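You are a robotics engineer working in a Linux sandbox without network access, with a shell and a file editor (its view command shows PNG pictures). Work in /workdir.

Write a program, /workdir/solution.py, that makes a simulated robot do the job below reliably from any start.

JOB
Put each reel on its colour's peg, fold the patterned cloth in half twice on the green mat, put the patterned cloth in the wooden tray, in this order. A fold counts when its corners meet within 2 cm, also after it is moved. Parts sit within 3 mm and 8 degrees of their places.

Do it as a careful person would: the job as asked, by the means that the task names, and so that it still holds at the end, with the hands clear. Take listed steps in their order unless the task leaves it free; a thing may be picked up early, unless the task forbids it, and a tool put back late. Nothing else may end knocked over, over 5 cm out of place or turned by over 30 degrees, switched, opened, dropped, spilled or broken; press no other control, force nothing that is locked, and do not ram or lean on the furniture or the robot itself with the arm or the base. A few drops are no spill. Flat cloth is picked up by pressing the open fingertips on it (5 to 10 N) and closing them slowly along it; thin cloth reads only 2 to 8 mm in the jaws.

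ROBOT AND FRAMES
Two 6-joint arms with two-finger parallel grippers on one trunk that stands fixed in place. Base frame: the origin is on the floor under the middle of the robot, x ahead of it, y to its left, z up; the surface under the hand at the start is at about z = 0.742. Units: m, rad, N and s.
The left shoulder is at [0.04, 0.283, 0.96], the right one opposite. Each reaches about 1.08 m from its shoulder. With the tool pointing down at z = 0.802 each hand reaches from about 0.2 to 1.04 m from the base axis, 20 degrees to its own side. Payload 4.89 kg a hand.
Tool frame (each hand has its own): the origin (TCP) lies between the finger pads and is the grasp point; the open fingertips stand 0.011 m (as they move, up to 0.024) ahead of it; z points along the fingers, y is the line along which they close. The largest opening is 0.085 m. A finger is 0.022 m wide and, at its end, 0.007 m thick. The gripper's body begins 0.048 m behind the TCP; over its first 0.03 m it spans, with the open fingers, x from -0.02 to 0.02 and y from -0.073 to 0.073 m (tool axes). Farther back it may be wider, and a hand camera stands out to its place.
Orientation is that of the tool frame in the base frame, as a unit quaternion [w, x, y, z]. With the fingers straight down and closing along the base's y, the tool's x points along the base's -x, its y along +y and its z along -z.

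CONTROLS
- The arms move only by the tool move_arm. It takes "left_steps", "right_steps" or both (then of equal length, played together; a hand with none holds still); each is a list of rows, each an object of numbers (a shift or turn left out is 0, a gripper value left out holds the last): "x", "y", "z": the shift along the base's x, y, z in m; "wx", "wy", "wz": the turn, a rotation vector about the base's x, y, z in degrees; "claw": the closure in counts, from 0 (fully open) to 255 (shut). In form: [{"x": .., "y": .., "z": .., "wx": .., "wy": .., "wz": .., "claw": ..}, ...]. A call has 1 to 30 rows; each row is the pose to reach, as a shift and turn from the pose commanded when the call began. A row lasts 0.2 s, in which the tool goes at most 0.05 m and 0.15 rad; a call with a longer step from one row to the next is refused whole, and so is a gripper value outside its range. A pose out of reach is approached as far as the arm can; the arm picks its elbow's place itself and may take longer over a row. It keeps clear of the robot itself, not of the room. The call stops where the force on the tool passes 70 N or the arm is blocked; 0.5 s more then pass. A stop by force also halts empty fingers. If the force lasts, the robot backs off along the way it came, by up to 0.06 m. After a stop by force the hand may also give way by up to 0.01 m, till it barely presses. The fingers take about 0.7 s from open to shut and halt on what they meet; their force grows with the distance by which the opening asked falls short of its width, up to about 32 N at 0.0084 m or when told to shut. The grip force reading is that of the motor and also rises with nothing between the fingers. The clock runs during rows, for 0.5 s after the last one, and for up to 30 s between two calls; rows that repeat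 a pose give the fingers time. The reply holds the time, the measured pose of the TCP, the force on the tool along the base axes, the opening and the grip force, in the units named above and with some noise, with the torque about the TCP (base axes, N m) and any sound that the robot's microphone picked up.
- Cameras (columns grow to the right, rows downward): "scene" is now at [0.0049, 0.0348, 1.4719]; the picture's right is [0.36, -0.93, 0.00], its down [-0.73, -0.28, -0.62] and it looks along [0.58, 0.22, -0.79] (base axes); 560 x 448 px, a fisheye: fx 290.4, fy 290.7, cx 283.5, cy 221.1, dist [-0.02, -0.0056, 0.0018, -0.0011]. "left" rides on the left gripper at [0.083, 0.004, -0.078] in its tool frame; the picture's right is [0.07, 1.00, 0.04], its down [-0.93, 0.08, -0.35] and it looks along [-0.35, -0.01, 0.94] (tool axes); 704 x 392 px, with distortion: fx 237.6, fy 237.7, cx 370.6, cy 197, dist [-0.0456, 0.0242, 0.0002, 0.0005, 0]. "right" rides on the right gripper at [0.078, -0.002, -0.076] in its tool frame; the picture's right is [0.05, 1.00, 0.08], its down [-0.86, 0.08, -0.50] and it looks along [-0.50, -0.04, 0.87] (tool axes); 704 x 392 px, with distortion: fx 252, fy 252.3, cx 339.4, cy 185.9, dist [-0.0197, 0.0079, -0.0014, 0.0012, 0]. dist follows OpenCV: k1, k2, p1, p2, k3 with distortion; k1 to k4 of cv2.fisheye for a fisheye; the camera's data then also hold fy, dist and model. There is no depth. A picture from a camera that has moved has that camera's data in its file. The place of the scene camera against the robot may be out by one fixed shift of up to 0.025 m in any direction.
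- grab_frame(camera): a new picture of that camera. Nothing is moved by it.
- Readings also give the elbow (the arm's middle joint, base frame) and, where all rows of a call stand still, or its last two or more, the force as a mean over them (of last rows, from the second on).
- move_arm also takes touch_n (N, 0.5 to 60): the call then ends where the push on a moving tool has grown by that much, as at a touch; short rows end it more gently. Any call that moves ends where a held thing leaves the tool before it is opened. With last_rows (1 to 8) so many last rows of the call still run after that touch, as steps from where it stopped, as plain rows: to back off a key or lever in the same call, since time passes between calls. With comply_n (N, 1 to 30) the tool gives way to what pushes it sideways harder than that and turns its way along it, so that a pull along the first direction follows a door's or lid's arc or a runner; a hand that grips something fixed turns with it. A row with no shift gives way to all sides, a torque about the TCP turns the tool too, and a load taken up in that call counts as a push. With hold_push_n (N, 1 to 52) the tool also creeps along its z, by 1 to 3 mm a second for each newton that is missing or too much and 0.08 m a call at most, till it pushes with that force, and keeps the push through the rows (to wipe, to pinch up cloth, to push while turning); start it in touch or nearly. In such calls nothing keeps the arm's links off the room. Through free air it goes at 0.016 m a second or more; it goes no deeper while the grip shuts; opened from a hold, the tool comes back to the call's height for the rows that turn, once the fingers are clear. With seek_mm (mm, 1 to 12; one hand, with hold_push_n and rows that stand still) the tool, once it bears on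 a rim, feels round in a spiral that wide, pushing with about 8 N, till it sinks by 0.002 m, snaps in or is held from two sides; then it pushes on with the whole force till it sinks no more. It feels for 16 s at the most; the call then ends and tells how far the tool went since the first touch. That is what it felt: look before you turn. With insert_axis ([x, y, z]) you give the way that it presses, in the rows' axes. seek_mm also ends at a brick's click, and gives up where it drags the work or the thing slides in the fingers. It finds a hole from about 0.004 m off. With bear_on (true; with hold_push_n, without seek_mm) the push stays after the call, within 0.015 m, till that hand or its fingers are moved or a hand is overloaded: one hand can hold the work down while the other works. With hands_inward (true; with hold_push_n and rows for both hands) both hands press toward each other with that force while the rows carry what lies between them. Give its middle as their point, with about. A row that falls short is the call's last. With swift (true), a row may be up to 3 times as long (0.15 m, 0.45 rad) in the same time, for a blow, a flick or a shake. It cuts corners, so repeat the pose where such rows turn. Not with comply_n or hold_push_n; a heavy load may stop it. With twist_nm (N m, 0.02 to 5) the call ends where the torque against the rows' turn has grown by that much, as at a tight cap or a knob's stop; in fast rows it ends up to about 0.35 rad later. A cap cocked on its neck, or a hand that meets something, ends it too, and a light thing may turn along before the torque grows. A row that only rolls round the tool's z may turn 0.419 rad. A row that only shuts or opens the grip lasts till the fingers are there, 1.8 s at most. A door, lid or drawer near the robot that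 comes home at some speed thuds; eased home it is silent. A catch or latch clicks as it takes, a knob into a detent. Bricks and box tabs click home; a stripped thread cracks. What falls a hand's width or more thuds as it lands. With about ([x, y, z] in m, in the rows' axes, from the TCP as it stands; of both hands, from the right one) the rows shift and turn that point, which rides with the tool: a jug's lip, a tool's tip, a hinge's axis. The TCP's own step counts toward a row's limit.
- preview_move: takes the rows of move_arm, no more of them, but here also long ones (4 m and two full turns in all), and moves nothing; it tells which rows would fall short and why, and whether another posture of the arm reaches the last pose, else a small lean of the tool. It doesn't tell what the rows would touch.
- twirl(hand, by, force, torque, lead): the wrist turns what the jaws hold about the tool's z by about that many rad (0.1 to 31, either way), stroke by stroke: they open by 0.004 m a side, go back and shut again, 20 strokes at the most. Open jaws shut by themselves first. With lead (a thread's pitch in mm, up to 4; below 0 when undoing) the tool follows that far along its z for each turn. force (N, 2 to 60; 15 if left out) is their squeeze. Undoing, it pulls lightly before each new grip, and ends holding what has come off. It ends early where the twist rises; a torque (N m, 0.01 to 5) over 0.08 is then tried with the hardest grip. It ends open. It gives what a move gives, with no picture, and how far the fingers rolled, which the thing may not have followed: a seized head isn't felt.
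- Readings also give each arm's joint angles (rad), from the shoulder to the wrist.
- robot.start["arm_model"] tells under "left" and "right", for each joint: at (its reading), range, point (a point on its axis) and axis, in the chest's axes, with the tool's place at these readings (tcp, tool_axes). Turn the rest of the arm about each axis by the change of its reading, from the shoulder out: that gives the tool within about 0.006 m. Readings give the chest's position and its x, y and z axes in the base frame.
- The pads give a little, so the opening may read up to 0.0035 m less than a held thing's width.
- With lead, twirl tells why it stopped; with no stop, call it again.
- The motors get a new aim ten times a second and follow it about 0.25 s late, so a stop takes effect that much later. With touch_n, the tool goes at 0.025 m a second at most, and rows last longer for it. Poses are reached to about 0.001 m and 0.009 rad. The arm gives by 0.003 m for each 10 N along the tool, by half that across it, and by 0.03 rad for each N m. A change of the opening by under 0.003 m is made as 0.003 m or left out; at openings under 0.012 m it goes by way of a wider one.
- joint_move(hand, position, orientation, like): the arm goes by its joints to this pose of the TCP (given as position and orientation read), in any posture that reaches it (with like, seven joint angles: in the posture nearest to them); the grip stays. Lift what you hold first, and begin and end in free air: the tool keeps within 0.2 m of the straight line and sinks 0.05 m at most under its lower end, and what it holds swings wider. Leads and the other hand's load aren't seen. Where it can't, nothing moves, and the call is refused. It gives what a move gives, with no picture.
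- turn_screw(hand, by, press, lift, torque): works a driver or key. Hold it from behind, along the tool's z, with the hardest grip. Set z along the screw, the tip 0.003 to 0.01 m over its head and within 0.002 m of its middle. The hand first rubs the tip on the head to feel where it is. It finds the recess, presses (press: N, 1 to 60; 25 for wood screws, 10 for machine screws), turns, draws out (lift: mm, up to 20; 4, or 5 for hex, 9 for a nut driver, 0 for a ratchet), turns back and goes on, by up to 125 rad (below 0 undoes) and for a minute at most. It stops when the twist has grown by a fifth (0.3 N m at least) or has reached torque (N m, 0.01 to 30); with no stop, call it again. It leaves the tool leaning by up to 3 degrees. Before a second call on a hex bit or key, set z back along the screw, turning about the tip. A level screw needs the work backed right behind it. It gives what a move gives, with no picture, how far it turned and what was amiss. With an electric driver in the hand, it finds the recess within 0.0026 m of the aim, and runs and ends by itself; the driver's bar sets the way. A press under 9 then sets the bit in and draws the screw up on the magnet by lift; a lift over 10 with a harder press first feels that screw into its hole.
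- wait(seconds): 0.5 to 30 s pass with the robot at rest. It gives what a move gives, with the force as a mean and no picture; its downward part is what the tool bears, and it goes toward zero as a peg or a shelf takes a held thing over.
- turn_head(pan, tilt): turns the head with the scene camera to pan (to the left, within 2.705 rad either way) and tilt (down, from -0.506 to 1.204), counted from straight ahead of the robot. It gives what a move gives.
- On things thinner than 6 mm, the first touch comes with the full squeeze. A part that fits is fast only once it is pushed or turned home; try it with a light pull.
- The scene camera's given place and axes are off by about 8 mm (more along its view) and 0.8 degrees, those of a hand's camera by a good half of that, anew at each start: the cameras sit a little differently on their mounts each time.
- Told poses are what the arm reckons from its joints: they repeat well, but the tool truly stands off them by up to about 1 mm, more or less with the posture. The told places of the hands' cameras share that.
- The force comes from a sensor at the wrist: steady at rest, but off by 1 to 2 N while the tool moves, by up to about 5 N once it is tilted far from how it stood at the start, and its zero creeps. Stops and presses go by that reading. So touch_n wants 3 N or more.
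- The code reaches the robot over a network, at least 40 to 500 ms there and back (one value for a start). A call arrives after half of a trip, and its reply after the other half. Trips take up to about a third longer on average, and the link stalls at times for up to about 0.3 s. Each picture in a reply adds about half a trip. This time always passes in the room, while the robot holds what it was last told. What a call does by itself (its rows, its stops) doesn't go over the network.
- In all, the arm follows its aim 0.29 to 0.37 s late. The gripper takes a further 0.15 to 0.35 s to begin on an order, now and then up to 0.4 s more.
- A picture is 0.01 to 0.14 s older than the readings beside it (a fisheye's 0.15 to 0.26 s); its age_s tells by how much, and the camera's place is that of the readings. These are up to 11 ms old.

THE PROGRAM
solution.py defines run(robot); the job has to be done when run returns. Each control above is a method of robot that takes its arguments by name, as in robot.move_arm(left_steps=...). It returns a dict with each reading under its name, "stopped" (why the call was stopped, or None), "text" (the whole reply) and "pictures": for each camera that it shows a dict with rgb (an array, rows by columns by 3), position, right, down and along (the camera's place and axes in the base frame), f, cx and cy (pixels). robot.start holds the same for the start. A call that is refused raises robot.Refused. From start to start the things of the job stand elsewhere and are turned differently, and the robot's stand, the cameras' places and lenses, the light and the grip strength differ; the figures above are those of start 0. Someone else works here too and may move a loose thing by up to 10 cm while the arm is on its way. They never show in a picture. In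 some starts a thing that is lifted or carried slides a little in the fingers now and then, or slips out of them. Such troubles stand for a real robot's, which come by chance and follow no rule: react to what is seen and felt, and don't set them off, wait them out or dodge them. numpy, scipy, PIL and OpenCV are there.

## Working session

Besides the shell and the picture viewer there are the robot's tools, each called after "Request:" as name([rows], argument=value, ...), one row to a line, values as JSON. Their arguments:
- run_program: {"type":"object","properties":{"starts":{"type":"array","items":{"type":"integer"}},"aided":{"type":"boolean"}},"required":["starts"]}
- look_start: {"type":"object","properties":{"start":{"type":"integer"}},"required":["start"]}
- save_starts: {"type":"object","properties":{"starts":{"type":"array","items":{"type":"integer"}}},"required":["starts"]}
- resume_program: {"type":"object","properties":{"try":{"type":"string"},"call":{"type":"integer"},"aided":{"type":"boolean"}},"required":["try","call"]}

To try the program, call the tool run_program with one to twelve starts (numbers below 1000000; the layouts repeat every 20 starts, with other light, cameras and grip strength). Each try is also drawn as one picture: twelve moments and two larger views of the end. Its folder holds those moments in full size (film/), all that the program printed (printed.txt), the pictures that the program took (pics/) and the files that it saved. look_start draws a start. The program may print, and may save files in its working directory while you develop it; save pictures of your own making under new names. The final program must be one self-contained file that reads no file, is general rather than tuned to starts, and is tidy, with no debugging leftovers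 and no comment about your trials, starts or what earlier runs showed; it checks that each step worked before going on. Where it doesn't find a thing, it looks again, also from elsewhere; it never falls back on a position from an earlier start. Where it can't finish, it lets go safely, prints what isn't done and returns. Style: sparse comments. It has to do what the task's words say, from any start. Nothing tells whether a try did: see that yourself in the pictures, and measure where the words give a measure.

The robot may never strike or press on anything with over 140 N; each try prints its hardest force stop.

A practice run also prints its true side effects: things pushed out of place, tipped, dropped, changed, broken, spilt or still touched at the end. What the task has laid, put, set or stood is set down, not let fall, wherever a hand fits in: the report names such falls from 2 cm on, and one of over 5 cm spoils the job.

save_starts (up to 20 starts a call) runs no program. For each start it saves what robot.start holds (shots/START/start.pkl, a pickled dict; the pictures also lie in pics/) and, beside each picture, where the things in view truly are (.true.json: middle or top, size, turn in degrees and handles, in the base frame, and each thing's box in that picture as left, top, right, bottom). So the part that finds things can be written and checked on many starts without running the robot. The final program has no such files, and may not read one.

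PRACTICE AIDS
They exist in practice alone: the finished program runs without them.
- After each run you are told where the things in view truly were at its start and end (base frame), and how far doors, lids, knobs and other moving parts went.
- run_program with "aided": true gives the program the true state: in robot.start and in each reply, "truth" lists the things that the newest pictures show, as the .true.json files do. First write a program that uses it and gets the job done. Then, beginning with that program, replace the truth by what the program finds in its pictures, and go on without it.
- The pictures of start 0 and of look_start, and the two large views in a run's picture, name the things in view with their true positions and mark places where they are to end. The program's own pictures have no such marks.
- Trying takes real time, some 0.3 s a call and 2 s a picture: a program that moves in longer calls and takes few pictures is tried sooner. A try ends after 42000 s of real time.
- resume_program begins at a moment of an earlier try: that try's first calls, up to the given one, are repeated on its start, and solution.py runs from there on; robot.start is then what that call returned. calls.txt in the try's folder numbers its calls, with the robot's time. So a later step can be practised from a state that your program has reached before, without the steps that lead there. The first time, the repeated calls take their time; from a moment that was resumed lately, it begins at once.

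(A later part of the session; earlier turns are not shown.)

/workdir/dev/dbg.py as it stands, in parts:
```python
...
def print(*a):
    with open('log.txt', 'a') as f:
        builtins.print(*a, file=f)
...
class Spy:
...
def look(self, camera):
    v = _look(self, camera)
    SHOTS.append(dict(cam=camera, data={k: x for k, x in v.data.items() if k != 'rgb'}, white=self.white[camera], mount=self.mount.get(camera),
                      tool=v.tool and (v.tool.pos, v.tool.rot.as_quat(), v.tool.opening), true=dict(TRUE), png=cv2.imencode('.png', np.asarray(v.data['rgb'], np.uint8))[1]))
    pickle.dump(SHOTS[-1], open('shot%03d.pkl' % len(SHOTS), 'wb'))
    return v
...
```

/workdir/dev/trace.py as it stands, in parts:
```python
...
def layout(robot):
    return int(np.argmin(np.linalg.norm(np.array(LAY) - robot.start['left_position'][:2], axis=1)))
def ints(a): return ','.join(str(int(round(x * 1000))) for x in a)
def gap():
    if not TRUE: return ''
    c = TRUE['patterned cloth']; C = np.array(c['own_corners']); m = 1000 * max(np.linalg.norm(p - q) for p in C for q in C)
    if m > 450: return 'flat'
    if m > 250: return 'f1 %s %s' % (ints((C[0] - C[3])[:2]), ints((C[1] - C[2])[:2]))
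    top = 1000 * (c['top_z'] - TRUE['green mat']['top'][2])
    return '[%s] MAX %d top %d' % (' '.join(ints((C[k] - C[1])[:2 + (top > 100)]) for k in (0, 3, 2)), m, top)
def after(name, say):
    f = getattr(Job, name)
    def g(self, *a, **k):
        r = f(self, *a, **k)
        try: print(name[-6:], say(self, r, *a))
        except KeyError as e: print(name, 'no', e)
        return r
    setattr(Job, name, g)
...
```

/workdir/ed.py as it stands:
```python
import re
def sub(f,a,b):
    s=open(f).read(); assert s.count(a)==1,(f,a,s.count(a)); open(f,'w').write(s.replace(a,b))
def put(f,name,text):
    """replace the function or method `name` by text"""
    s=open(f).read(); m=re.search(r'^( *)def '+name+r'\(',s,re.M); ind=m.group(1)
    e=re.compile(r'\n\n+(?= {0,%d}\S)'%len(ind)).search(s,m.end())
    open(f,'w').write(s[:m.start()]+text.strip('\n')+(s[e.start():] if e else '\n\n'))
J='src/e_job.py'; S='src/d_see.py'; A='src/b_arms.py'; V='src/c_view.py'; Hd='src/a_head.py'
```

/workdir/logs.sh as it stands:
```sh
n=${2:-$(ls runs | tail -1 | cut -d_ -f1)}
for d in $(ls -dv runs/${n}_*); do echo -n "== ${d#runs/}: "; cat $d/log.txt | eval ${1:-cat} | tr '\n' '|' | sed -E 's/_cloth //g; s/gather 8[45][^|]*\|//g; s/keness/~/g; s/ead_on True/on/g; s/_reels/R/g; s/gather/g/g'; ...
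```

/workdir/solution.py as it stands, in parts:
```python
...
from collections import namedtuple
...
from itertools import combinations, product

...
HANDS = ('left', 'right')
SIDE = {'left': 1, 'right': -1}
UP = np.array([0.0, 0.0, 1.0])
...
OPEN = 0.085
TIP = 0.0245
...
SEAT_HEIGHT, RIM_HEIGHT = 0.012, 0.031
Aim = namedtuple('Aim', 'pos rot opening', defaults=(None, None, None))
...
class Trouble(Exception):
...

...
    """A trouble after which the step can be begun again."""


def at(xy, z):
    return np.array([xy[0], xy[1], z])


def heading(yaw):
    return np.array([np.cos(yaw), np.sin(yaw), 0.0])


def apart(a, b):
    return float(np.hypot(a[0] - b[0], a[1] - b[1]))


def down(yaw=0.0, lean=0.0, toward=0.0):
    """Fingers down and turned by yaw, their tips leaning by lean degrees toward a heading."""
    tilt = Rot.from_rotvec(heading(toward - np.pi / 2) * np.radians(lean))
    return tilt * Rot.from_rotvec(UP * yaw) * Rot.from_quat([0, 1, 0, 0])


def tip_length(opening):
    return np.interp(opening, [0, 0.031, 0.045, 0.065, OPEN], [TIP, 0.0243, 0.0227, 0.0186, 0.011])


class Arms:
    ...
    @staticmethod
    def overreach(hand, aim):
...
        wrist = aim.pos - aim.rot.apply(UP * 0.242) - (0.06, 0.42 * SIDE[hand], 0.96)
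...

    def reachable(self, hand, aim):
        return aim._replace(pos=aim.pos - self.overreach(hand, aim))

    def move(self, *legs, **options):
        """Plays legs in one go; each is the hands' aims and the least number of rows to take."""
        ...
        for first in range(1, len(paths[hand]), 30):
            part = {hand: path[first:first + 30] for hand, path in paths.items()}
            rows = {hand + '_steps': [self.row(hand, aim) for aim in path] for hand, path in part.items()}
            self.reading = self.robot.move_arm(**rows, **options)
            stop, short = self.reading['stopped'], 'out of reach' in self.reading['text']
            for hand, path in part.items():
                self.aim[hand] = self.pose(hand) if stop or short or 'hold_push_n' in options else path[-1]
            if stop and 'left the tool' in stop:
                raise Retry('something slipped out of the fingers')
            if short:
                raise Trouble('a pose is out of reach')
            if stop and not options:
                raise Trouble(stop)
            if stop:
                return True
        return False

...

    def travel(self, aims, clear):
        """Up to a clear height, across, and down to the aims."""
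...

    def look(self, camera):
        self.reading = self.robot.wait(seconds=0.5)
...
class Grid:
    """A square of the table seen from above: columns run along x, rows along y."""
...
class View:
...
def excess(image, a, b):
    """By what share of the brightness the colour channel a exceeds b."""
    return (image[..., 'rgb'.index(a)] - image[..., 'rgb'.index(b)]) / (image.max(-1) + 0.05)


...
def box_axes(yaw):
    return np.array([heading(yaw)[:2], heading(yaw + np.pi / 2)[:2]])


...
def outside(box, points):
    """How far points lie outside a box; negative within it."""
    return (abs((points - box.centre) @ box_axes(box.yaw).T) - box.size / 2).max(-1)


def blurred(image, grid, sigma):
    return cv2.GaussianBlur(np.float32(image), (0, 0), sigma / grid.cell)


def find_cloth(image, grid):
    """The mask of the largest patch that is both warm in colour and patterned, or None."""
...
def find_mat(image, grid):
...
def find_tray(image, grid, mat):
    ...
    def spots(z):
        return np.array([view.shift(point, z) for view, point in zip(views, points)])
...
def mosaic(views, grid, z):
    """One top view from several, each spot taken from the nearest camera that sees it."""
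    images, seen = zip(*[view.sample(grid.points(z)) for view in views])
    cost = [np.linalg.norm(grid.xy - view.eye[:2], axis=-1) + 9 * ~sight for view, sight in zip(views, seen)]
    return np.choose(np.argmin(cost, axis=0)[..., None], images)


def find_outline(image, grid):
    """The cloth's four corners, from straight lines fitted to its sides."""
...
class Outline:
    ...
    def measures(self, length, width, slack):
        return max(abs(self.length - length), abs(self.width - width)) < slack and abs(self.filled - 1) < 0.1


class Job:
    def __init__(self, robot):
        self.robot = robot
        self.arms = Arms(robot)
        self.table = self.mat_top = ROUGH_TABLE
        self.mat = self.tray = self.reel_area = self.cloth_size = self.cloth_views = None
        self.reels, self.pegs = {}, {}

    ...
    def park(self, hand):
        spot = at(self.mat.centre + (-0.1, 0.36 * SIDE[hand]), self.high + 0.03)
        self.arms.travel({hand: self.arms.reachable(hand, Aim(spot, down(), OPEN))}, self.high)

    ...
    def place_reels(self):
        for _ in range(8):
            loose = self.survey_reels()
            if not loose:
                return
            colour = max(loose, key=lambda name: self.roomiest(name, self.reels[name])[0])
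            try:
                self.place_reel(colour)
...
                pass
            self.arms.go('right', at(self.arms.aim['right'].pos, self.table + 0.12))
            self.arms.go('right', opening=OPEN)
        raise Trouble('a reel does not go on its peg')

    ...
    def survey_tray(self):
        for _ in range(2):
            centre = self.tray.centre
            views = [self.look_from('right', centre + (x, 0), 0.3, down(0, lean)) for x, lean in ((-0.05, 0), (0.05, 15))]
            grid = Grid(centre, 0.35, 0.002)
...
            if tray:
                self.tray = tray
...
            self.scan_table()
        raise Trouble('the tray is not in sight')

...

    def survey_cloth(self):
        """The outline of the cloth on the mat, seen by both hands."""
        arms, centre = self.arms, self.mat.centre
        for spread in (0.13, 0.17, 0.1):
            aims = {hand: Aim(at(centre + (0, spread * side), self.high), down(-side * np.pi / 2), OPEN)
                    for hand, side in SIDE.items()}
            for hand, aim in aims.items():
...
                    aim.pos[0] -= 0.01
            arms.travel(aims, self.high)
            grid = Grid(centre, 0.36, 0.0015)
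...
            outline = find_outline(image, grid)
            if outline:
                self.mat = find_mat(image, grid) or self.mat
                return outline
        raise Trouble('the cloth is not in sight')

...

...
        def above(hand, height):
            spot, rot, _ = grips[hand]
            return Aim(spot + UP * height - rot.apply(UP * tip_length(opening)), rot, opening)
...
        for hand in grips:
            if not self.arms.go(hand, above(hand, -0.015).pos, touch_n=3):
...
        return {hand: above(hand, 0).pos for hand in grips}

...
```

View /tmp/m.png

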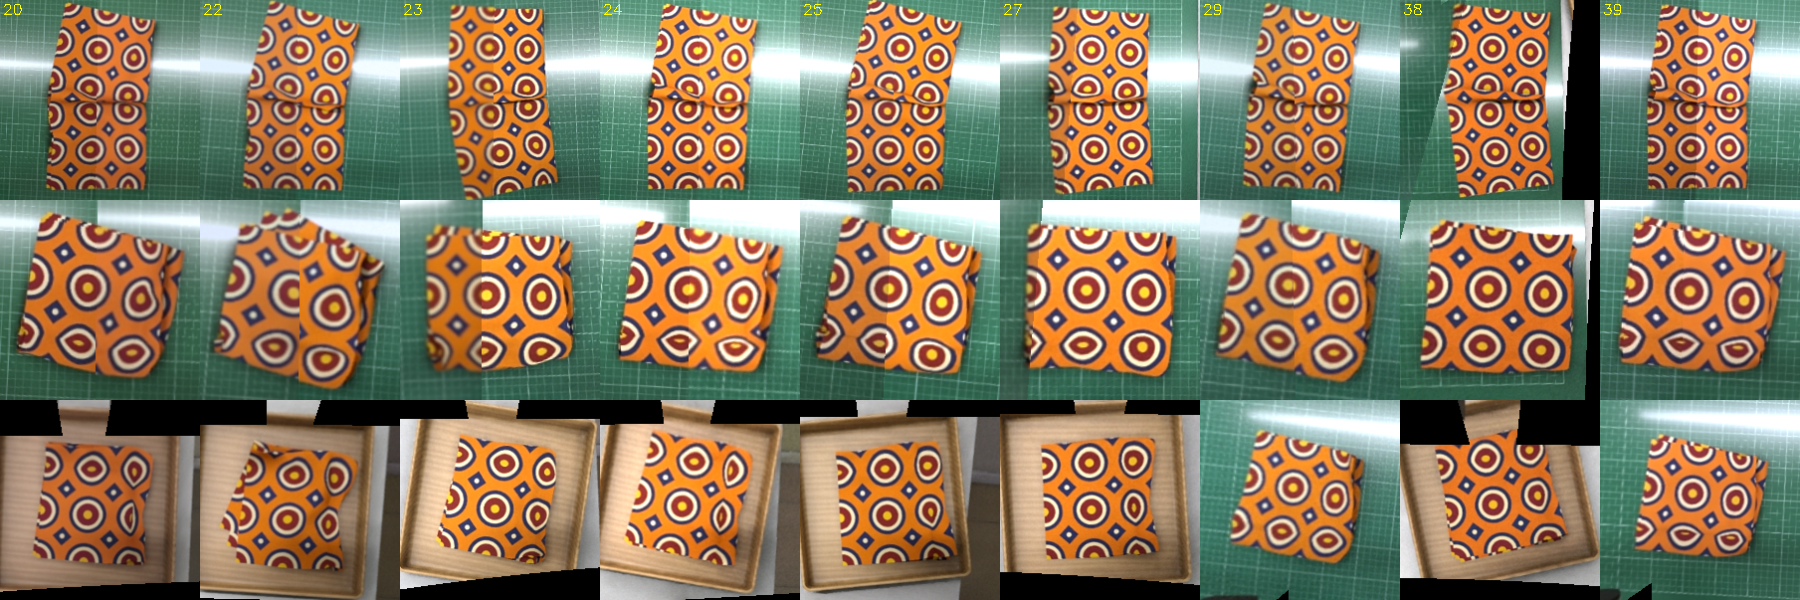

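```bash
cd /workdir && python3 - <<'EOF'
from ed import *
put(A,'overreach','''
    def overreach(hand, aim):
        """The level shift by which an aim lies too far from the shoulder, or too near."""
        wrist = aim.pos - aim.rot.apply(UP * 0.242) - (0.06, 0.42 * SIDE[hand], 0.96)
        farthest = np.hypot(np.sqrt(0.80 ** 2 - wrist[2] ** 2) + 0.09, 0.127)
        radius = np.hypot(*wrist[:2])
        return at(wrist, 0) * (1 - np.clip(radius, 0.28, farthest) / radius)
''')
put(A,'travel','''
    def travel(self, aims, clear):
        """Up to a clear height, across, and down to the aims."""
        def above(hand, aim):
            return self.reachable(hand, aim._replace(pos=at(aim.pos, max(aim.pos[2], clear))))
        self.move(({hand: above(hand, self.aim[hand]._replace(opening=None)) for hand in aims}, 1),
                  ({hand: above(hand, aim) for hand, aim in aims.items()}, 1), (aims, 1))
''')
s=open(J).read(); i=s.index("    # Cloth")
open(J,'w').write(s[:i]+'''    # Cloth

    def survey_cloth(self):
        """The outline of the cloth on the mat, seen by both hands."""
        arms, centre = self.arms, self.mat.centre
        for spread in (0.13, 0.17, 0.1):
            aims = {hand: Aim(at(centre + (0, spread * side), self.high), down(-side * np.pi / 2), OPEN)
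                    for hand, side in SIDE.items()}
            for hand, aim in aims.items():
                while arms.overreach(hand, aim)[0] > 0:
                    aim.pos[0] -= 0.01
            arms.travel(aims, self.high)
            grid = Grid(centre, 0.36, 0.0015)
            self.cloth_views = [arms.look(hand) for hand in HANDS]
            image = mosaic(self.cloth_views, grid, self.mat_top + 0.003)
            outline = find_outline(image, grid)
            if outline:
                self.mat = find_mat(image, grid) or self.mat
                return outline
        raise Trouble('the cloth is not in sight')

    def likeness(self, hand, spot):
        """How well the cloth under a hand agrees with the last survey."""
        grid, z = Grid(spot, 0.14, 0.002), self.mat_top + 0.003
        pair = [mosaic(views, grid, z) for views in ([self.arms.look(hand)], self.cloth_views)]
        both = ndimage.binary_erosion(pair[0].any(-1) & pair[1].any(-1), iterations=4)
        return np.corrcoef([blurred(excess(image, 'r', 'g'), grid, 0.005)[both] for image in pair])[0, 1]

    def touch_down(self, grips, opening, check=True):
        """Sets the open fingertips on the grips' spots."""
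        def above(hand, height):
            spot, rot, _ = grips[hand]
            return Aim(spot + UP * height - rot.apply(UP * tip_length(opening)), rot, opening)
        self.arms.move(*[({hand: above(hand, height) for hand in grips}, 2) for height in (0.08, 0.03)])
        hand = next(iter(grips))
        if check and self.likeness(hand, grips[hand].pos) < 0.3:
            raise Retry('the cloth has been moved')
        for hand in grips:
            if not self.arms.go(hand, above(hand, -0.015).pos, touch_n=3):
                raise Retry('the fingers do not meet the cloth')
        return {hand: above(hand, 0).pos for hand in grips}

    def gather(self, grips, strokes, check=True):
        """Presses the fingertips on the cloth and draws it into a ridge, in strokes from wide to narrow."""
        arms = self.arms
        places = self.touch_down(grips, strokes[0][0], check)
        for k, (wide, narrow) in enumerate(strokes):
            if k:
                arms.move(({hand: Aim(arms.aim[hand].pos - UP * 0.002, opening=wide) for hand in grips}, 1))
            steps = np.linspace(wide, narrow, int(np.ceil((wide - narrow) / 0.0135)) + 1)[1:]
            openings = [None] * 4 + list(steps) + [0] * (0 if narrow else 4)
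            arms.move(*[(dict.fromkeys(grips, Aim(opening=opening)), 1) for opening in openings], hold_push_n=6)
            if narrow:
                raised = {hand: Aim(at(places[hand], arms.pose(hand).pos[2] + 0.006), grips[hand].rot) for hand in grips}
                arms.move((raised, 2), (dict.fromkeys(grips, Aim(opening=0.04)), 1))

    def sweep(self, grips, yaw, *stations):
        """Leads the fingertips through stations: way ahead of the spots, height, lean, rows, opening."""
        self.arms.move(*[({hand: station(grip, yaw, ahead, height, lean, *opening) for hand, grip in grips.items()}, rows)
                         for ahead, height, lean, rows, *opening in stations])

    def check_hold(self, hands):
        if min(self.arms.pose(hand).opening for hand in hands) < 0.0007:
            raise Retry('the fingers do not hold the cloth')

    def slide(self, spot, yaw, *goals):
        """Presses the left hand on the cloth and slides it through goals: place, turn and rows."""
        arms = self.arms
        self.park('right')
        self.touch_down({'left': Aim(at(spot, self.mat_top), down(yaw - np.pi / 2))}, OPEN)
        z = arms.aim['left'].pos[2]
        legs = [({'left': arms.reachable('left', Aim(at(place, z), down(yaw - np.pi / 2 + turn)))}, rows)
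                for place, turn, rows in goals]
        arms.move(({'left': Aim()}, 2), *legs, hold_push_n=4)
        arms.go('left', arms.aim['left'].pos + UP * 0.05, rows=2)

    def crease_grips(self, cloth, insets, ahead=(0.0, 0.0), tilt=0.0):
        """Left and right grips on the cloth's middle line, with the cameras outward."""
        grips = {}
        for (hand, side), inset, forward in zip(SIDE.items(), insets, ahead):
            spot = cloth.middle[hand] + np.array([forward, -side * inset]) @ box_axes(cloth.yaw)
            rot = down(cloth.yaw - side * np.pi / 2, tilt, cloth.yaw - side * np.pi / 2)
            grips[hand] = Aim(at(spot, self.mat_top), rot)
        return grips

    def hang_and_lay(self, grips, yaw, hang, centre, height):
        """Lifts the cloth by its middle line so that the halves hang together, and trails it down."""
        self.check_hold(grips)
        self.sweep(grips, yaw, (0, 0.025, 0, 3))
        self.check_hold(grips)
        self.sweep(grips, yaw, (0, hang + 0.05, 15, 6))
        shift = at(centre, self.mat_top) - heading(yaw) * 0.08 - np.mean([grip.pos for grip in grips.values()], axis=0)
        for (hand, grip), extreme in product(grips.items(), ((0.29, hang + 0.05, 35), (-0.035, 0.05, 45))):
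            shift -= self.arms.overreach(hand, station(Aim(grip.pos + shift, grip.rot), yaw, *extreme))
        ends = {hand: Aim(grip.pos + shift, grip.rot) for hand, grip in grips.items()}
        self.sweep(ends, yaw, (0.29, hang + 0.05, 35, 8))
        self.sweep(ends, yaw, (0.27, hang + 0.035, 35, 1), (0.15, hang - 0.015, 30, 5),
                   (0.09, hang - 0.06, 35, 3), (0, height, 45, 6))
        self.sweep(ends, yaw, (0, height + 0.004, 45, 3, 0.016), (-0.035, height + 0.04, 45, 3), (0, 0.1, 20, 4))

    def fold_first(self):
        for _ in range(3):
            cloth = self.survey_cloth()
            self.cloth_size = self.cloth_size or max(cloth.length, cloth.width)
            grips = self.crease_grips(cloth, (0.032, 0.032), (0.001, 0.001))
            beyond = sum(self.arms.overreach(hand, station(grip, cloth.yaw, 0, 0, 0))[:2] for hand, grip in grips.items())
            if np.linalg.norm(beyond) < 0.003:
                break
            way = -beyond / np.linalg.norm(beyond)
            self.slide(cloth.centre + way * 0.1, cloth.yaw, (cloth.centre + way * 0.105 - beyond, 0, 8))
        if not cloth.measures(self.cloth_size, self.cloth_size, 0.13):
            raise Trouble('the cloth does not lie open')
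        self.gather(grips, [(0.036, 0.012), (0.04, 0)])
        self.hang_and_lay(grips, cloth.yaw, cloth.length / 2 - 0.032, self.mat.centre, 0.012)

    def turn_half(self):
        """Turns the halved cloth lengthwise, with its open side on the left."""
        cloth = self.survey_cloth()
        if not cloth.measures(self.cloth_size / 2, self.cloth_size, 0.02):
            raise Trouble('the first fold is not even')
        goal, turn = self.mat.centre.copy(), np.pi / 2 + self.mat.yaw - cloth.yaw
        while self.arms.overreach('right', Aim(at(goal, self.table), down())).any() and apart(goal, self.mat.centre) < 0.1:
            goal -= (0.003, 0.01)
        self.slide(cloth.centre, cloth.yaw, (self.mat.centre, turn, 17), (goal, turn, 8))

    def fold_second(self):
        cloth = self.survey_cloth()
        if not cloth.measures(self.cloth_size, self.cloth_size / 2, 0.13):
            raise Trouble('the halved cloth does not lie lengthwise')
        # Both layers rise together only near the first crease, so the ridge is begun there.
        self.gather({'right': self.crease_grips(cloth, (0, 0.045))['right']}, [(0.036, 0.012), (0.04, 0.012)])
        if self.var[0]:
            self.gather({'right': self.crease_grips(cloth, (0, self.var[0]))['right']}, [(0.045, 0.012)], check=False)
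        ridged = self.survey_cloth()
        grips = self.crease_grips(ridged, (0.025, 0.028), (0, 0.001), 4)
        self.gather(grips, [(self.var[1], 0)])
        self.hang_and_lay(grips, ridged.yaw, (ridged.length - self.var[1]) / 2 + 0.002, cloth.centre, 0.014)

    def turn_quarter(self):
        """Turns the folded cloth so that its last crease faces the tray."""
        cloth = self.survey_cloth()
        if not cloth.measures(self.cloth_size / 2, self.cloth_size / 2, 0.03):
            raise Trouble('the second fold is not even')
        sideways = heading(self.tray.yaw)[:2]
        goal = self.mat.centre + sideways * np.clip((self.tray.centre - self.mat.centre) @ sideways, -0.08, 0.08)
        self.slide(cloth.centre, cloth.yaw, (goal, self.tray.yaw + np.pi / 2 - cloth.yaw, 20))

    def scoop(self, edge, yaw):
        """Slides the lower finger along the mat under the crease while the jaws shut."""
        grips = {'right': Aim(at(edge, self.mat_top), down(yaw - np.pi / 2, 12, yaw - np.pi / 2))}
        sin, cos = np.sin(np.radians(50)), np.cos(np.radians(50))

        def lower_tip_at(ahead, height, opening, rows):
            short = TIP - tip_length(opening)
            return (ahead + opening / 2 * cos + short * sin, height + (opening / 2 + 0.009) * sin - short * cos,
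                    50, rows, opening)

        self.sweep(grips, yaw, (-0.02, 0.2, 50, 1, 0.05), lower_tip_at(-0.02, 0.04, 0.05, 3))
        self.sweep(grips, yaw, lower_tip_at(-0.02, 0, 0.05, 4), lower_tip_at(0.021, 0, 0.05, 4),
                   lower_tip_at(0.029, 0, 0.03, 3), lower_tip_at(0.037, 0, 0.015, 3), lower_tip_at(0.045, 0, 0, 5))
        self.sweep(grips, yaw, (0.03, 0.03, 50, 3), (-0.02, 0.055, 50, 4))
        self.check_hold(grips)

    def trail_into_tray(self):
        """Draws the cloth by its crease over the rim, so that its corners stay together."""
        cloth = self.survey_cloth()
        self.park('left')
        self.survey_tray()
        self.scoop(cloth.middle['right'], cloth.yaw + np.pi / 2)
        tray = self.tray
        yaw, last = tray.yaw + np.pi / 2, 0.03 - cloth.width / 2
        end = {'right': Aim(at(tray.centre, self.table + 0.005), down(tray.yaw, 12, tray.yaw))}
        self.sweep(end, yaw, (tray.size[1] / 2 + 0.02, 0.055, 50, 8))
        self.arms.look('scene')
        self.sweep(end, yaw, (0, 0.05, 50, 10), (last, 0.045, 40, 8), (last, 0.016, 35, 5))
        self.sweep(end, yaw, (last, 0.022, 35, 3, 0.025), (last - 0.018, 0.04, 35, 3), (last - 0.045, 0.1, 35, 3))

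    def check_tray(self):
        image, grid = self.survey_tray()
        cloth = find_cloth(image, grid)
        if cloth is None or np.mean(outside(self.tray, grid.xy[cloth]) > 0) > 0.05:
            raise Trouble('the cloth does not lie within the tray')

    # Order of work

    def let_go(self):
        """Sets down whatever the hands hold and lifts them clear."""
        arms = self.arms
        for hand in HANDS:
            pose = arms.pose(hand)
            if pose.opening < 0.035:
                if pose.opening > 0.0007 and pose.pos[2] > self.table + 0.04:
                    arms.go(hand, at(pose.pos, self.table + 0.035), touch_n=4)
                arms.go(hand, opening=pose.opening + 0.014, rows=3)
        arms.move(({hand: arms.reachable(hand, Aim(at(aim.pos, max(aim.pos[2], self.table + 0.12)), aim.rot))
                    for hand, aim in arms.aim.items()}, 3))

    def attempt(self, step, tries=3):
        for remaining in reversed(range(tries)):
            try:
                return step()
            except Retry:
                if not remaining:
                    raise
                self.let_go()

    def work(self):
        stages = {'reels on their pegs': (self.get_bearings, self.survey_tray, self.place_reels),
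                  'first fold': (self.fold_first, self.turn_half),
                  'second fold': (self.fold_second, self.turn_quarter),
                  'cloth in the tray': (self.trail_into_tray, self.check_tray)}
        undone = list(stages)
        try:
            for name, steps in stages.items():
                for step in steps:
                    self.attempt(step)
                undone.remove(name)
        except (Trouble, self.robot.Refused) as trouble:
            print(f'Not done: {", ".join(undone)} ({trouble}).')
            with suppress(Trouble, self.robot.Refused):
                self.let_go()


def station(grip, yaw, ahead, height, lean, opening=None):
    """The aim that puts the shut fingertips ahead of and above a grip's spot, leaning along yaw."""
    rot = Rot.from_rotvec(heading(yaw - np.pi / 2) * np.radians(lean)) * grip.rot
    return Aim(grip.pos + heading(yaw) * ahead + UP * height - rot.apply(UP * TIP), rot, opening)


def run(robot):
    Job(robot).work()
''')
sub(J,"""            tray = find_tray(mosaic(views, grid, self.table + RIM_HEIGHT), grid, self.mat)
            if tray:
                self.tray = tray
                return
""","""            image = mosaic(views, grid, self.table + RIM_HEIGHT)
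            tray = find_tray(image, grid, self.mat)
            if tray:
                self.tray = tray
                return image, grid
""")
sub(J,"self.reel_area = self.cloth_size = None","self.reel_area = self.cloth_size = self.cloth_views = None")
sub(J,"except Slipped:","except Retry:")
sub(A,"raise Slipped(","raise Retry(")
sub(Hd,"class Slipped(Trouble):\n    pass","class Retry(Trouble):\n    \"\"\"A trouble after which the step can be begun again.\"\"\"")
sub(Hd,"from itertools","from contextlib import suppress\nfrom itertools")
EOF
cat >> dev/trace.py <<'EOF'
after('likeness', lambda s, r, *a: '%.2f' % r)
after('let_go', lambda s, r, *a: '')
after('survey_reels', lambda s, r, *a: ''.join(c[0] for c in r))
_thread = Job.thread_on
def thread_on(self, home):
    go = self.arms.go
    def spy(*a, **k):
        r = go(*a, **k)
        if 'touch_n' in k and self.arms.pose('right').pos[2] > home[2] + 0.003: print('t', ints(self.arms.pose('right').pos - home), self.arms.reading['right_wrist_force'])
        return r
    self.arms.go = spy
    try: return _thread(self, home)
    finally: del self.arms.go
Job.thread_on = thread_on
Job.sweep = _sweep
EOF
sed -i "s/after('gather', lambda s, r, \*a: ops(s) + ' ' + gap())/after('gather', lambda s, r, *a: ops(s))/; s/ + ' F%s ' % s.arms.reading\['right_wrist_force'\]\[2\] + gap())/)/" dev/trace.py
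cat > dev/f4.py <<'EOF'

def run(robot):
    job = Job(Spy(robot)); k = layout(robot) % 3
    job.var = [(0.11, 0.05), (0.11, 0.06), (0, 0.06)][k]; print('VAR', job.var)
    try:
        job.work(); print('END', gap())
    except Exception:
        import traceback; print([l.strip()[:90] for l in traceback.format_exc().split('\n') if l.strip()[:1] not in '~^F'][-5:])
EOF
sed -i "s#sed 's/_cloth //g'#sed -E 's/_cloth //g; s/gather 8[45][^|]*\\\\|//g; s/keness/~/g; s/ead_on True/on/g; s/_reels/R/g; s/gather/g/g'#" logs.sh; cat logs.sh
cat src/*.py dev/dbg.py dev/trace.py dev/f4.py > solution.py; python3 -m py_compile solution.py
```

```text
n=${2:-$(ls runs | tail -1 | cut -d_ -f1)}
for d in $(ls -dv runs/${n}_*); do echo -n "== ${d#runs/}: "; cat $d/log.txt | eval ${1:-cat} | tr '\n' '|' | sed -E 's/_cloth //g; s/gather 8[45][^|]*\|//g; s/keness/~/g; s/ead_on True/on/g; s/_reels/R/g; s/gather/g/g'; echo; done
```

Request:
run_program(starts=[41,54,56,49,50,46,52,55,42,57,48,59], aided=true)

```text
start 41: the program ran to its end; ended at 432 s after 237 calls; force stops 0; side effects: none; picture: runs/024_start41/film.png
truly, at the start (base frame, m): blue thread reel middle [0.503, -0.255, 0.756], turned -80.0 degrees; yellow thread reel middle [0.604, -0.213, 0.756], turned 123.0 degrees; red thread reel middle [0.538, -0.109, 0.756], turned -39.0 degrees; patterned cloth middle [0.608, 0.254, 0.739], its own corners [[0.822, 0.116, 0.738], [0.748, 0.465, 0.738], [0.395, 0.392, 0.738], [0.47, 0.041, 0.738]], 100% lying open; green mat top [0.623, 0.28, 0.738], turned 95.0 degrees; order tray top [0.765, -0.091, 0.741], turned -77.0 degrees; reel holder middle [0.468, -0.113, 0.756], turned -94.0 degrees; wooden tray middle [0.765, -0.091, 0.751],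 turned -77.0 degrees
truly, at the end (base frame, m): blue thread reel middle [0.472, -0.059, 0.767], turned -20.0 degrees; yellow thread reel middle [0.468, -0.113, 0.767], turned 178.0 degrees; red thread reel middle [0.464, -0.168, 0.767], turned 15.0 degrees; patterned cloth middle [0.761, -0.084, 0.744], its own corners [[0.655, -0.023, 0.742], [0.667, -0.023, 0.741], [0.669, -0.013, 0.742], [0.661, -0.021, 0.742]], 24% lying open; green mat top [0.623, 0.28, 0.738], turned 95.0 degrees; order tray top [0.765, -0.091, 0.741], turned -77.0 degrees; wooden tray middle [0.765, -0.091, 0.751], turned -77.0 degrees; teal t-shirt middle [0.567, 0.741, 0.762], its own corners (two of the hem, then the upper outer ends) [[0.586, 0.735, 0.737], [0.546, 0.79, 0.738], [0.521, 0.824, 0.742], [0.64, 0.675, 0.737]], the middle of its top edge [0.556, 0.856, 0.738], 24% lying open

start 54: the program ran to its end; ended at 395 s after 218 calls; force stops 0; side effects: none; picture: runs/024_start54/film.png
truly, at the start (base frame, m): blue thread reel middle [0.665, -0.45, 0.759], turned 54.0 degrees; yellow thread reel middle [0.75, -0.246, 0.759], turned -2.0 degrees; red thread reel middle [0.747, -0.363, 0.759], turned -70.0 degrees; patterned cloth middle [0.871, 0.029, 0.739], its own corners [[1.057, -0.144, 0.739], [1.046, 0.213, 0.739], [0.686, 0.203, 0.739], [0.697, -0.157, 0.739]], 100% lying open; green mat top [0.845, 0.058, 0.738], turned 88.0 degrees; order tray top [0.964, -0.324, 0.741], turned -82.0 degrees; reel holder middle [0.648, -0.324, 0.759], turned -87.0 degrees
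truly, at the end (base frame, m): blue thread reel middle [0.642, -0.263, 0.771], turned 35.0 degrees; yellow thread reel middle [0.645, -0.325, 0.771], turned -50.0 degrees; red thread reel middle [0.649, -0.387, 0.771], turned -118.0 degrees; patterned cloth middle [0.961, -0.317, 0.744], its own corners [[0.867, -0.238, 0.742], [0.873, -0.248, 0.741], [0.869, -0.244, 0.742], [0.867, -0.244, 0.742]], 24% lying open; green mat top [0.845, 0.058, 0.738], turned 88.0 degrees; order tray top [0.964, -0.324, 0.741], turned -82.0 degrees; glue bottle middle [0.653, 0.46, 0.824], turned -117.0 degrees; wooden tray middle [0.964, -0.324, 0.75], turned -82.0 degrees; teal t-shirt middle [0.845, 0.522, 0.762], its own corners (two of the hem, then the upper outer ends) [[0.862, 0.514, 0.737], [0.829, 0.573, 0.738], [0.809, 0.61, 0.742], [0.909, 0.447, 0.737]], the middle of its top edge [0.847, 0.637, 0.738], 24% lying open; spray bottle middle [1.039, 0.449, 0.871], turned -45.0 degrees; reel holder middle [0.645, -0.325, 0.759], turned -87.0 degrees

start 56: the program ran to its end; ended at 265 s after 159 calls; force stops 0; side effects: none; picture: runs/024_start56/film.png
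truly, at the start (base frame, m): blue thread reel middle [0.678, -0.112, 0.76], turned -13.0 degrees; yellow thread reel middle [0.694, -0.024, 0.76], turned -53.0 degrees; red thread reel middle [0.661, -0.283, 0.76], turned 4.0 degrees; patterned cloth middle [0.76, 0.255, 0.741], its own corners [[0.955, 0.092, 0.741], [0.925, 0.448, 0.741], [0.566, 0.419, 0.741], [0.596, 0.061, 0.741]], 100% lying open; green mat top [0.762, 0.237, 0.741], turned 95.0 degrees; order tray top [0.858, -0.146, 0.744], turned -81.0 degrees; reel holder middle [0.606, -0.164, 0.76], turned -70.0 degrees; wooden tray middle [0.858, -0.146, 0.754], turned -81.0 degrees
truly, at the end (base frame, m): blue thread reel middle [0.586, -0.108, 0.773], turned -42.0 degrees; yellow thread reel middle [0.606, -0.165, 0.773], turned -67.0 degrees; red thread reel middle [0.703, -0.264, 0.753], turned 50.0 degrees; patterned cloth middle [0.76, 0.255, 0.741], its own corners [[0.955, 0.092, 0.741], [0.925, 0.448, 0.741], [0.566, 0.419, 0.741], [0.596, 0.061, 0.741]], 100% lying open; green mat top [0.762, 0.237, 0.741], turned 95.0 degrees; order tray top [0.858, -0.146, 0.744], turned -81.0 degrees; reel holder middle [0.606, -0.164, 0.76], turned -70.0 degrees; wooden tray middle [0.858, -0.146, 0.754], turned -81.0 degrees; teal t-shirt middle [0.709, 0.698, 0.764], its own corners (two of the hem, then the upper outer ends) [[0.727, 0.692, 0.74], [0.688, 0.747, 0.74], [0.663, 0.781, 0.744], [0.781, 0.631, 0.739]], the middle of its top edge [0.698, 0.812, 0.74], 24% lying open; spray bottle middle [0.911, 0.675, 0.873], turned 131.0 degrees

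start 49: the program ran to its end; ended at 408 s after 221 calls; force stops 0; side effects: none; picture: runs/024_start49/film.png
truly, at the start (base frame, m): blue thread reel middle [0.597, -0.213, 0.763], turned 74.0 degrees; yellow thread reel middle [0.635, -0.397, 0.763], turned -141.0 degrees; red thread reel middle [0.712, -0.254, 0.763], turned -41.0 degrees; patterned cloth middle [0.827, 0.021, 0.744], its own corners [[0.997, -0.167, 0.744], [1.017, 0.189, 0.744], [0.658, 0.211, 0.744], [0.637, -0.148, 0.744]], 100% lying open; green mat top [0.81, 0.024, 0.743], turned 84.0 degrees; order tray top [0.869, -0.354, 0.746], turned -91.0 degrees; reel holder middle [0.571, -0.346, 0.763], turned -95.0 degrees; glue bottle middle [0.647, 0.447, 0.829], turned -63.0 degrees
truly, at the end (base frame, m): blue thread reel middle [0.576, -0.285, 0.776], turned 116.0 degrees; yellow thread reel middle [0.571, -0.345, 0.776], turned -93.0 degrees; red thread reel middle [0.566, -0.406, 0.776], turned 7.0 degrees; patterned cloth middle [0.872, -0.343, 0.749], its own corners [[0.801, -0.246, 0.748], [0.798, -0.255, 0.746], [0.801, -0.248, 0.747], [0.803, -0.248, 0.747]], 23% lying open; green mat top [0.81, 0.024, 0.743], turned 84.0 degrees; order tray top [0.869, -0.354, 0.746], turned -91.0 degrees; glue bottle middle [0.647, 0.447, 0.829], turned -63.0 degrees; wooden tray middle [0.869, -0.354, 0.756], turned -91.0 degrees; teal t-shirt middle [0.847, 0.487, 0.767], its own corners (two of the hem, then the upper outer ends) [[0.864, 0.478, 0.743], [0.836, 0.539, 0.743], [0.818, 0.578, 0.747], [0.905, 0.408, 0.742]], the middle of its top edge [0.858, 0.601, 0.743], 24% lying open; spray bottle middle [1.041, 0.406, 0.876], turned -172.0 degrees

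start 50: the program ran to its end; ended at 508 s after 221 calls; force stops 0; side effects: none; picture: runs/024_start50/film.png
truly, at the start (base frame, m): blue thread reel middle [0.705, -0.115, 0.756], turned -115.0 degrees; yellow thread reel middle [0.678, -0.184, 0.756], turned -122.0 degrees; red thread reel middle [0.709, -0.067, 0.756], turned 31.0 degrees; patterned cloth middle [0.752, 0.193, 0.737], its own corners [[0.951, 0.035, 0.736], [0.912, 0.39, 0.736], [0.554, 0.352, 0.736], [0.593, -0.005, 0.736]], 100% lying open; green mat top [0.77, 0.221, 0.736], turned 94.0 degrees; order tray top [0.914, -0.16, 0.74], turned -101.0 degrees; reel holder middle [0.601, -0.185, 0.756], turned -75.0 degrees; wooden tray middle [0.914, -0.16, 0.75], turned -101.0 degrees
truly, at the end (base frame, m): blue thread reel middle [0.586, -0.127, 0.768], turned -151.0 degrees; yellow thread reel middle [0.601, -0.184, 0.768], turned -170.0 degrees; red thread reel middle [0.616, -0.242, 0.768], turned -83.0 degrees; patterned cloth middle [0.908, -0.153, 0.742], its own corners [[0.831, -0.062, 0.741], [0.841, -0.061, 0.74], [0.837, -0.059, 0.74], [0.825, -0.071, 0.741]], 23% lying open; green mat top [0.77, 0.221, 0.736], turned 94.0 degrees; order tray top [0.914, -0.16, 0.74], turned -101.0 degrees; wooden tray middle [0.914, -0.16, 0.75], turned -101.0 degrees; teal t-shirt middle [0.727, 0.683, 0.76], its own corners (two of the hem, then the upper outer ends) [[0.745, 0.676, 0.735], [0.707, 0.732, 0.736], [0.683, 0.767, 0.74], [0.798, 0.615, 0.735]], the middle of its top edge [0.719, 0.798, 0.736], 24% lying open; reel holder middle [0.601, -0.185, 0.756], turned -75.0 degrees

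start 46: the program ran to its end; ended at 449 s after 233 calls; force stops 0; side effects: none; picture: runs/024_start46/film.png
truly, at the start (base frame, m): blue thread reel middle [0.616, -0.16, 0.754], turned -153.0 degrees; yellow thread reel middle [0.634, -0.303, 0.754], turned 115.0 degrees; red thread reel middle [0.616, -0.356, 0.754], turned -1.0 degrees; patterned cloth middle [0.767, 0.149, 0.736], its own corners [[0.966, -0.007, 0.735], [0.925, 0.347, 0.735], [0.568, 0.307, 0.735], [0.609, -0.05, 0.735]], 100% lying open; green mat top [0.742, 0.143, 0.735], turned 90.0 degrees; order tray top [0.817, -0.251, 0.738], turned -95.0 degrees; reel holder middle [0.554, -0.249, 0.754], turned -89.0 degrees; wooden tray middle [0.817, -0.251, 0.747], turned -95.0 degrees
truly, at the end (base frame, m): blue thread reel middle [0.552, -0.193, 0.765], turned 153.0 degrees; yellow thread reel middle [0.553, -0.25, 0.765], turned 62.0 degrees; red thread reel middle [0.555, -0.307, 0.765], turned -55.0 degrees; patterned cloth middle [0.814, -0.252, 0.741], its own corners [[0.735, -0.161, 0.739], [0.739, -0.165, 0.738], [0.737, -0.163, 0.738], [0.739, -0.161, 0.739]], 23% lying open; green mat top [0.742, 0.143, 0.735], turned 90.0 degrees; order tray top [0.817, -0.251, 0.738], turned -95.0 degrees; wooden tray middle [0.817, -0.251, 0.747], turned -95.0 degrees; teal t-shirt middle [0.727, 0.607, 0.759], its own corners (two of the hem, then the upper outer ends) [[0.745, 0.599, 0.734], [0.71, 0.657, 0.734], [0.688, 0.693, 0.738], [0.793, 0.534, 0.734]], the middle of its top edge [0.726, 0.722, 0.734], 24% lying open; glue bottle middle [1.129, -0.275, 0.82], turned 172.0 degrees; reel holder middle [0.554, -0.249, 0.754], turned -89.0 degrees

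start 52: the program ran to its end; ended at 544 s after 237 calls; force stops 0; side effects: none; picture: runs/024_start52/film.png
truly, at the start (base frame, m): blue thread reel middle [0.557, -0.378, 0.763], turned -26.0 degrees; yellow thread reel middle [0.588, -0.118, 0.763], turned 122.0 degrees; red thread reel middle [0.619, -0.188, 0.763], turned -146.0 degrees; patterned cloth middle [0.701, 0.127, 0.743], its own corners [[0.87, -0.063, 0.743], [0.893, 0.293, 0.743], [0.534, 0.318, 0.743], [0.51, -0.041, 0.743]], 100% lying open; green mat top [0.728, 0.125, 0.743], turned 85.0 degrees; order tray top [0.787, -0.276, 0.746], turned -102.0 degrees; wooden tray middle [0.787, -0.276, 0.755], turned -102.0 degrees; reel holder middle [0.506, -0.244, 0.763], turned -106.0 degrees
truly, at the end (base frame, m): blue thread reel middle [0.523, -0.184, 0.776], turned 10.0 degrees; yellow thread reel middle [0.506, -0.244, 0.776], turned 158.0 degrees; red thread reel middle [0.489, -0.303, 0.776], turned -110.0 degrees; patterned cloth middle [0.787, -0.27, 0.749], its own corners [[0.72, -0.17, 0.747], [0.727, -0.176, 0.746], [0.729, -0.169, 0.746], [0.725, -0.168, 0.746]], 23% lying open; green mat top [0.728, 0.125, 0.743], turned 85.0 degrees; order tray top [0.787, -0.276, 0.746], turned -102.0 degrees; wooden tray middle [0.787, -0.276, 0.755], turned -102.0 degrees; teal t-shirt middle [0.757, 0.588, 0.766], its own corners (two of the hem, then the upper outer ends) [[0.774, 0.579, 0.742], [0.745, 0.64, 0.742], [0.726, 0.678, 0.746], [0.816, 0.51, 0.742]], the middle of its top edge [0.766, 0.703, 0.742], 24% lying open; glue bottle middle [1.091, -0.118, 0.828], turned 82.0 degrees; spray bottle middle [0.978, 0.532, 0.876], turned 102.0 degrees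; reel holder middle [0.506, -0.244, 0.763], turned -106.0 degrees

start 55: the program ran to its end; ended at 476 s after 241 calls; force stops 0; side effects: none; picture: runs/024_start55/film.png
truly, at the start (base frame, m): blue thread reel middle [0.622, -0.242, 0.767], turned 71.0 degrees; yellow thread reel middle [0.612, -0.454, 0.767], turned -54.0 degrees; red thread reel middle [0.575, -0.333, 0.767], turned 160.0 degrees; patterned cloth middle [0.718, 0.052, 0.748], its own corners [[0.901, -0.124, 0.748], [0.896, 0.232, 0.748], [0.536, 0.23, 0.748], [0.541, -0.13, 0.748]], 100% lying open; green mat top [0.69, 0.032, 0.747], turned 86.0 degrees; order tray top [0.8, -0.365, 0.751], turned -108.0 degrees; reel holder middle [0.468, -0.339, 0.767], turned -106.0 degrees; wooden tray middle [0.8, -0.365, 0.761], turned -108.0 degrees
truly, at the end (base frame, m): blue thread reel middle [0.486, -0.281, 0.78], turned 106.0 degrees; yellow thread reel middle [0.468, -0.339, 0.78], turned -18.0 degrees; red thread reel middle [0.451, -0.397, 0.78], turned -164.0 degrees; patterned cloth middle [0.798, -0.364, 0.754], its own corners [[0.746, -0.255, 0.753], [0.737, -0.269, 0.751], [0.746, -0.257, 0.751], [0.742, -0.262, 0.752]], 22% lying open; green mat top [0.69, 0.032, 0.747], turned 86.0 degrees; order tray top [0.8, -0.365, 0.751], turned -108.0 degrees; wooden tray middle [0.8, -0.365, 0.761], turned -108.0 degrees; teal t-shirt middle [0.709, 0.496, 0.771], its own corners (two of the hem, then the upper outer ends) [[0.726, 0.487, 0.747], [0.696, 0.548, 0.747], [0.676, 0.585, 0.751], [0.77, 0.419, 0.746]], the middle of its top edge [0.716, 0.611, 0.747], 24% lying open

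start 42: the program ran to its end; ended at 353 s after 217 calls; force stops 0; side effects: none; picture: runs/024_start42/film.png
truly, at the start (base frame, m): blue thread reel middle [0.515, -0.459, 0.754], turned 160.0 degrees; yellow thread reel middle [0.506, -0.198, 0.754], turned -67.0 degrees; red thread reel middle [0.552, -0.338, 0.754], turned -175.0 degrees; patterned cloth middle [0.733, 0.011, 0.736], its own corners [[0.907, -0.173, 0.735], [0.92, 0.183, 0.735], [0.56, 0.198, 0.735], [0.547, -0.162, 0.735]], 100% lying open; green mat top [0.72, 0.036, 0.735], turned 85.0 degrees; order tray top [0.751, -0.361, 0.738], turned -94.0 degrees; reel holder middle [0.49, -0.328, 0.754], turned -83.0 degrees; wooden tray middle [0.751, -0.361, 0.749], turned -94.0 degrees
truly, at the end (base frame, m): blue thread reel middle [0.485, -0.27, 0.766], turned 106.0 degrees; yellow thread reel middle [0.491, -0.328, 0.766], turned -115.0 degrees; red thread reel middle [0.497, -0.386, 0.766], turned 137.0 degrees; patterned cloth middle [0.749, -0.352, 0.741], its own corners [[0.668, -0.264, 0.741], [0.676, -0.263, 0.739], [0.671, -0.262, 0.739], [0.669, -0.264, 0.739]], 23% lying open; green mat top [0.72, 0.036, 0.735], turned 85.0 degrees; order tray top [0.751, -0.361, 0.738], turned -94.0 degrees; wooden tray middle [0.751, -0.361, 0.749], turned -94.0 degrees; teal t-shirt middle [0.745, 0.499, 0.759], its own corners (two of the hem, then the upper outer ends) [[0.762, 0.49, 0.734], [0.733, 0.551, 0.735], [0.714, 0.589, 0.739], [0.805, 0.421, 0.734]], the middle of its top edge [0.754, 0.614, 0.735], 24% lying open; spray bottle middle [0.964, 0.41, 0.868], turned -167.0 degrees; reel holder middle [0.491, -0.328, 0.754], turned -83.0 degrees

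start 57: the program ran to its end; ended at 477 s after 221 calls; force stops 0; side effects: none; picture: runs/024_start57/film.png
truly, at the start (base frame, m): blue thread reel middle [0.603, -0.427, 0.767], turned 121.0 degrees; yellow thread reel middle [0.624, -0.197, 0.767], turned 152.0 degrees; red thread reel middle [0.618, -0.261, 0.767], turned -97.0 degrees; patterned cloth middle [0.734, 0.106, 0.748], its own corners [[0.929, -0.057, 0.748], [0.899, 0.299, 0.748], [0.54, 0.27, 0.748], [0.57, -0.088, 0.748]], 100% lying open; green mat top [0.724, 0.081, 0.747], turned 90.0 degrees; order tray top [0.812, -0.317, 0.75], turned -94.0 degrees; reel holder middle [0.519, -0.311, 0.767], turned -96.0 degrees; wooden tray middle [0.812, -0.317, 0.76], turned -94.0 degrees
truly, at the end (base frame, m): blue thread reel middle [0.526, -0.251, 0.78], turned 169.0 degrees; yellow thread reel middle [0.519, -0.311, 0.78], turned -160.0 degrees; red thread reel middle [0.512, -0.372, 0.78], turned -91.0 degrees; patterned cloth middle [0.807, -0.316, 0.753], its own corners [[0.724, -0.228, 0.752], [0.726, -0.24, 0.75], [0.724, -0.231, 0.751], [0.722, -0.232, 0.751]], 23% lying open; green mat top [0.724, 0.081, 0.747], turned 90.0 degrees; order tray top [0.812, -0.317, 0.75], turned -94.0 degrees; wooden tray middle [0.812, -0.317, 0.76], turned -94.0 degrees; teal t-shirt middle [0.711, 0.545, 0.771], its own corners (two of the hem, then the upper outer ends) [[0.729, 0.538, 0.747], [0.695, 0.596, 0.747], [0.673, 0.632, 0.751], [0.777, 0.473, 0.746]], the middle of its top edge [0.71, 0.66, 0.747], 24% lying open; reel holder middle [0.519, -0.311, 0.767], turned -96.0 degrees

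start 48: the program ran to its end; ended at 391 s after 223 calls; force stops 0; side effects: none; picture: runs/024_start48/film.png
truly, at the start (base frame, m): blue thread reel middle [0.624, -0.442, 0.766], turned -121.0 degrees; yellow thread reel middle [0.612, -0.255, 0.766], turned 4.0 degrees; red thread reel middle [0.575, -0.441, 0.766], turned -9.0 degrees; patterned cloth middle [0.689, 0.089, 0.746], its own corners [[0.873, -0.085, 0.746], [0.865, 0.272, 0.746], [0.505, 0.265, 0.746], [0.513, -0.095, 0.746]], 100% lying open; green mat top [0.679, 0.07, 0.746], turned 93.0 degrees; order tray top [0.793, -0.321, 0.748], turned -81.0 degrees; reel holder middle [0.516, -0.332, 0.766], turned -92.0 degrees; wooden tray middle [0.793, -0.321, 0.758], turned -81.0 degrees
truly, at the end (base frame, m): blue thread reel middle [0.52, -0.269, 0.778], turned -80.0 degrees; yellow thread reel middle [0.514, -0.33, 0.778], turned 46.0 degrees; red thread reel middle [0.508, -0.391, 0.778], turned 38.0 degrees; patterned cloth middle [0.791, -0.314, 0.751], its own corners [[0.699, -0.239, 0.759], [0.699, -0.247, 0.749], [0.699, -0.237, 0.749], [0.7, -0.241, 0.749]], 23% lying open; green mat top [0.679, 0.07, 0.746], turned 93.0 degrees; order tray top [0.793, -0.321, 0.748], turned -81.0 degrees; wooden tray middle [0.793, -0.321, 0.758], turned -81.0 degrees; teal t-shirt middle [0.642, 0.533, 0.769], its own corners (two of the hem, then the upper outer ends) [[0.66, 0.526, 0.745], [0.623, 0.583, 0.745], [0.599, 0.618, 0.749], [0.712, 0.464, 0.744]], the middle of its top edge [0.635, 0.648, 0.745], 24% lying open; reel holder middle [0.514, -0.331, 0.766], turned -96.0 degrees

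start 59: the program ran to its end; ended at 467 s after 233 calls; force stops 0; side effects: none; picture: runs/024_start59/film.png
truly, at the start (base frame, m): blue thread reel middle [0.705, -0.34, 0.764], turned -109.0 degrees; yellow thread reel middle [0.682, -0.424, 0.764], turned 121.0 degrees; red thread reel middle [0.689, -0.203, 0.764], turned 140.0 degrees; patterned cloth middle [0.831, 0.058, 0.744], its own corners [[0.99, -0.139, 0.744], [1.03, 0.215, 0.744], [0.672, 0.257, 0.744], [0.632, -0.101, 0.744]], 100% lying open; green mat top [0.818, 0.044, 0.743], turned 87.0 degrees; order tray top [0.875, -0.336, 0.746], turned -98.0 degrees; reel holder middle [0.611, -0.342, 0.764], turned -87.0 degrees; wooden tray middle [0.875, -0.336, 0.756], turned -98.0 degrees
truly, at the end (base frame, m): blue thread reel middle [0.609, -0.28, 0.777], turned -156.0 degrees; yellow thread reel middle [0.611, -0.343, 0.777], turned 73.0 degrees; red thread reel middle [0.615, -0.405, 0.777], turned 91.0 degrees; patterned cloth middle [0.871, -0.326, 0.749], its own corners [[0.797, -0.235, 0.747], [0.797, -0.235, 0.746], [0.798, -0.231, 0.747], [0.795, -0.241, 0.747]], 22% lying open; green mat top [0.818, 0.044, 0.743], turned 87.0 degrees; order tray top [0.875, -0.336, 0.746], turned -98.0 degrees; wooden tray middle [0.875, -0.336, 0.756], turned -98.0 degrees; teal t-shirt middle [0.828, 0.508, 0.767], its own corners (two of the hem, then the upper outer ends) [[0.845, 0.5, 0.742], [0.814, 0.559, 0.743], [0.794, 0.597, 0.747], [0.89, 0.432, 0.742]], the middle of its top edge [0.833, 0.623, 0.743], 24% lying open; glue bottle middle [1.049, 0.436, 0.829], turned 18.0 degrees; reel holder middle [0.611, -0.342, 0.764], turned -87.0 degrees
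```

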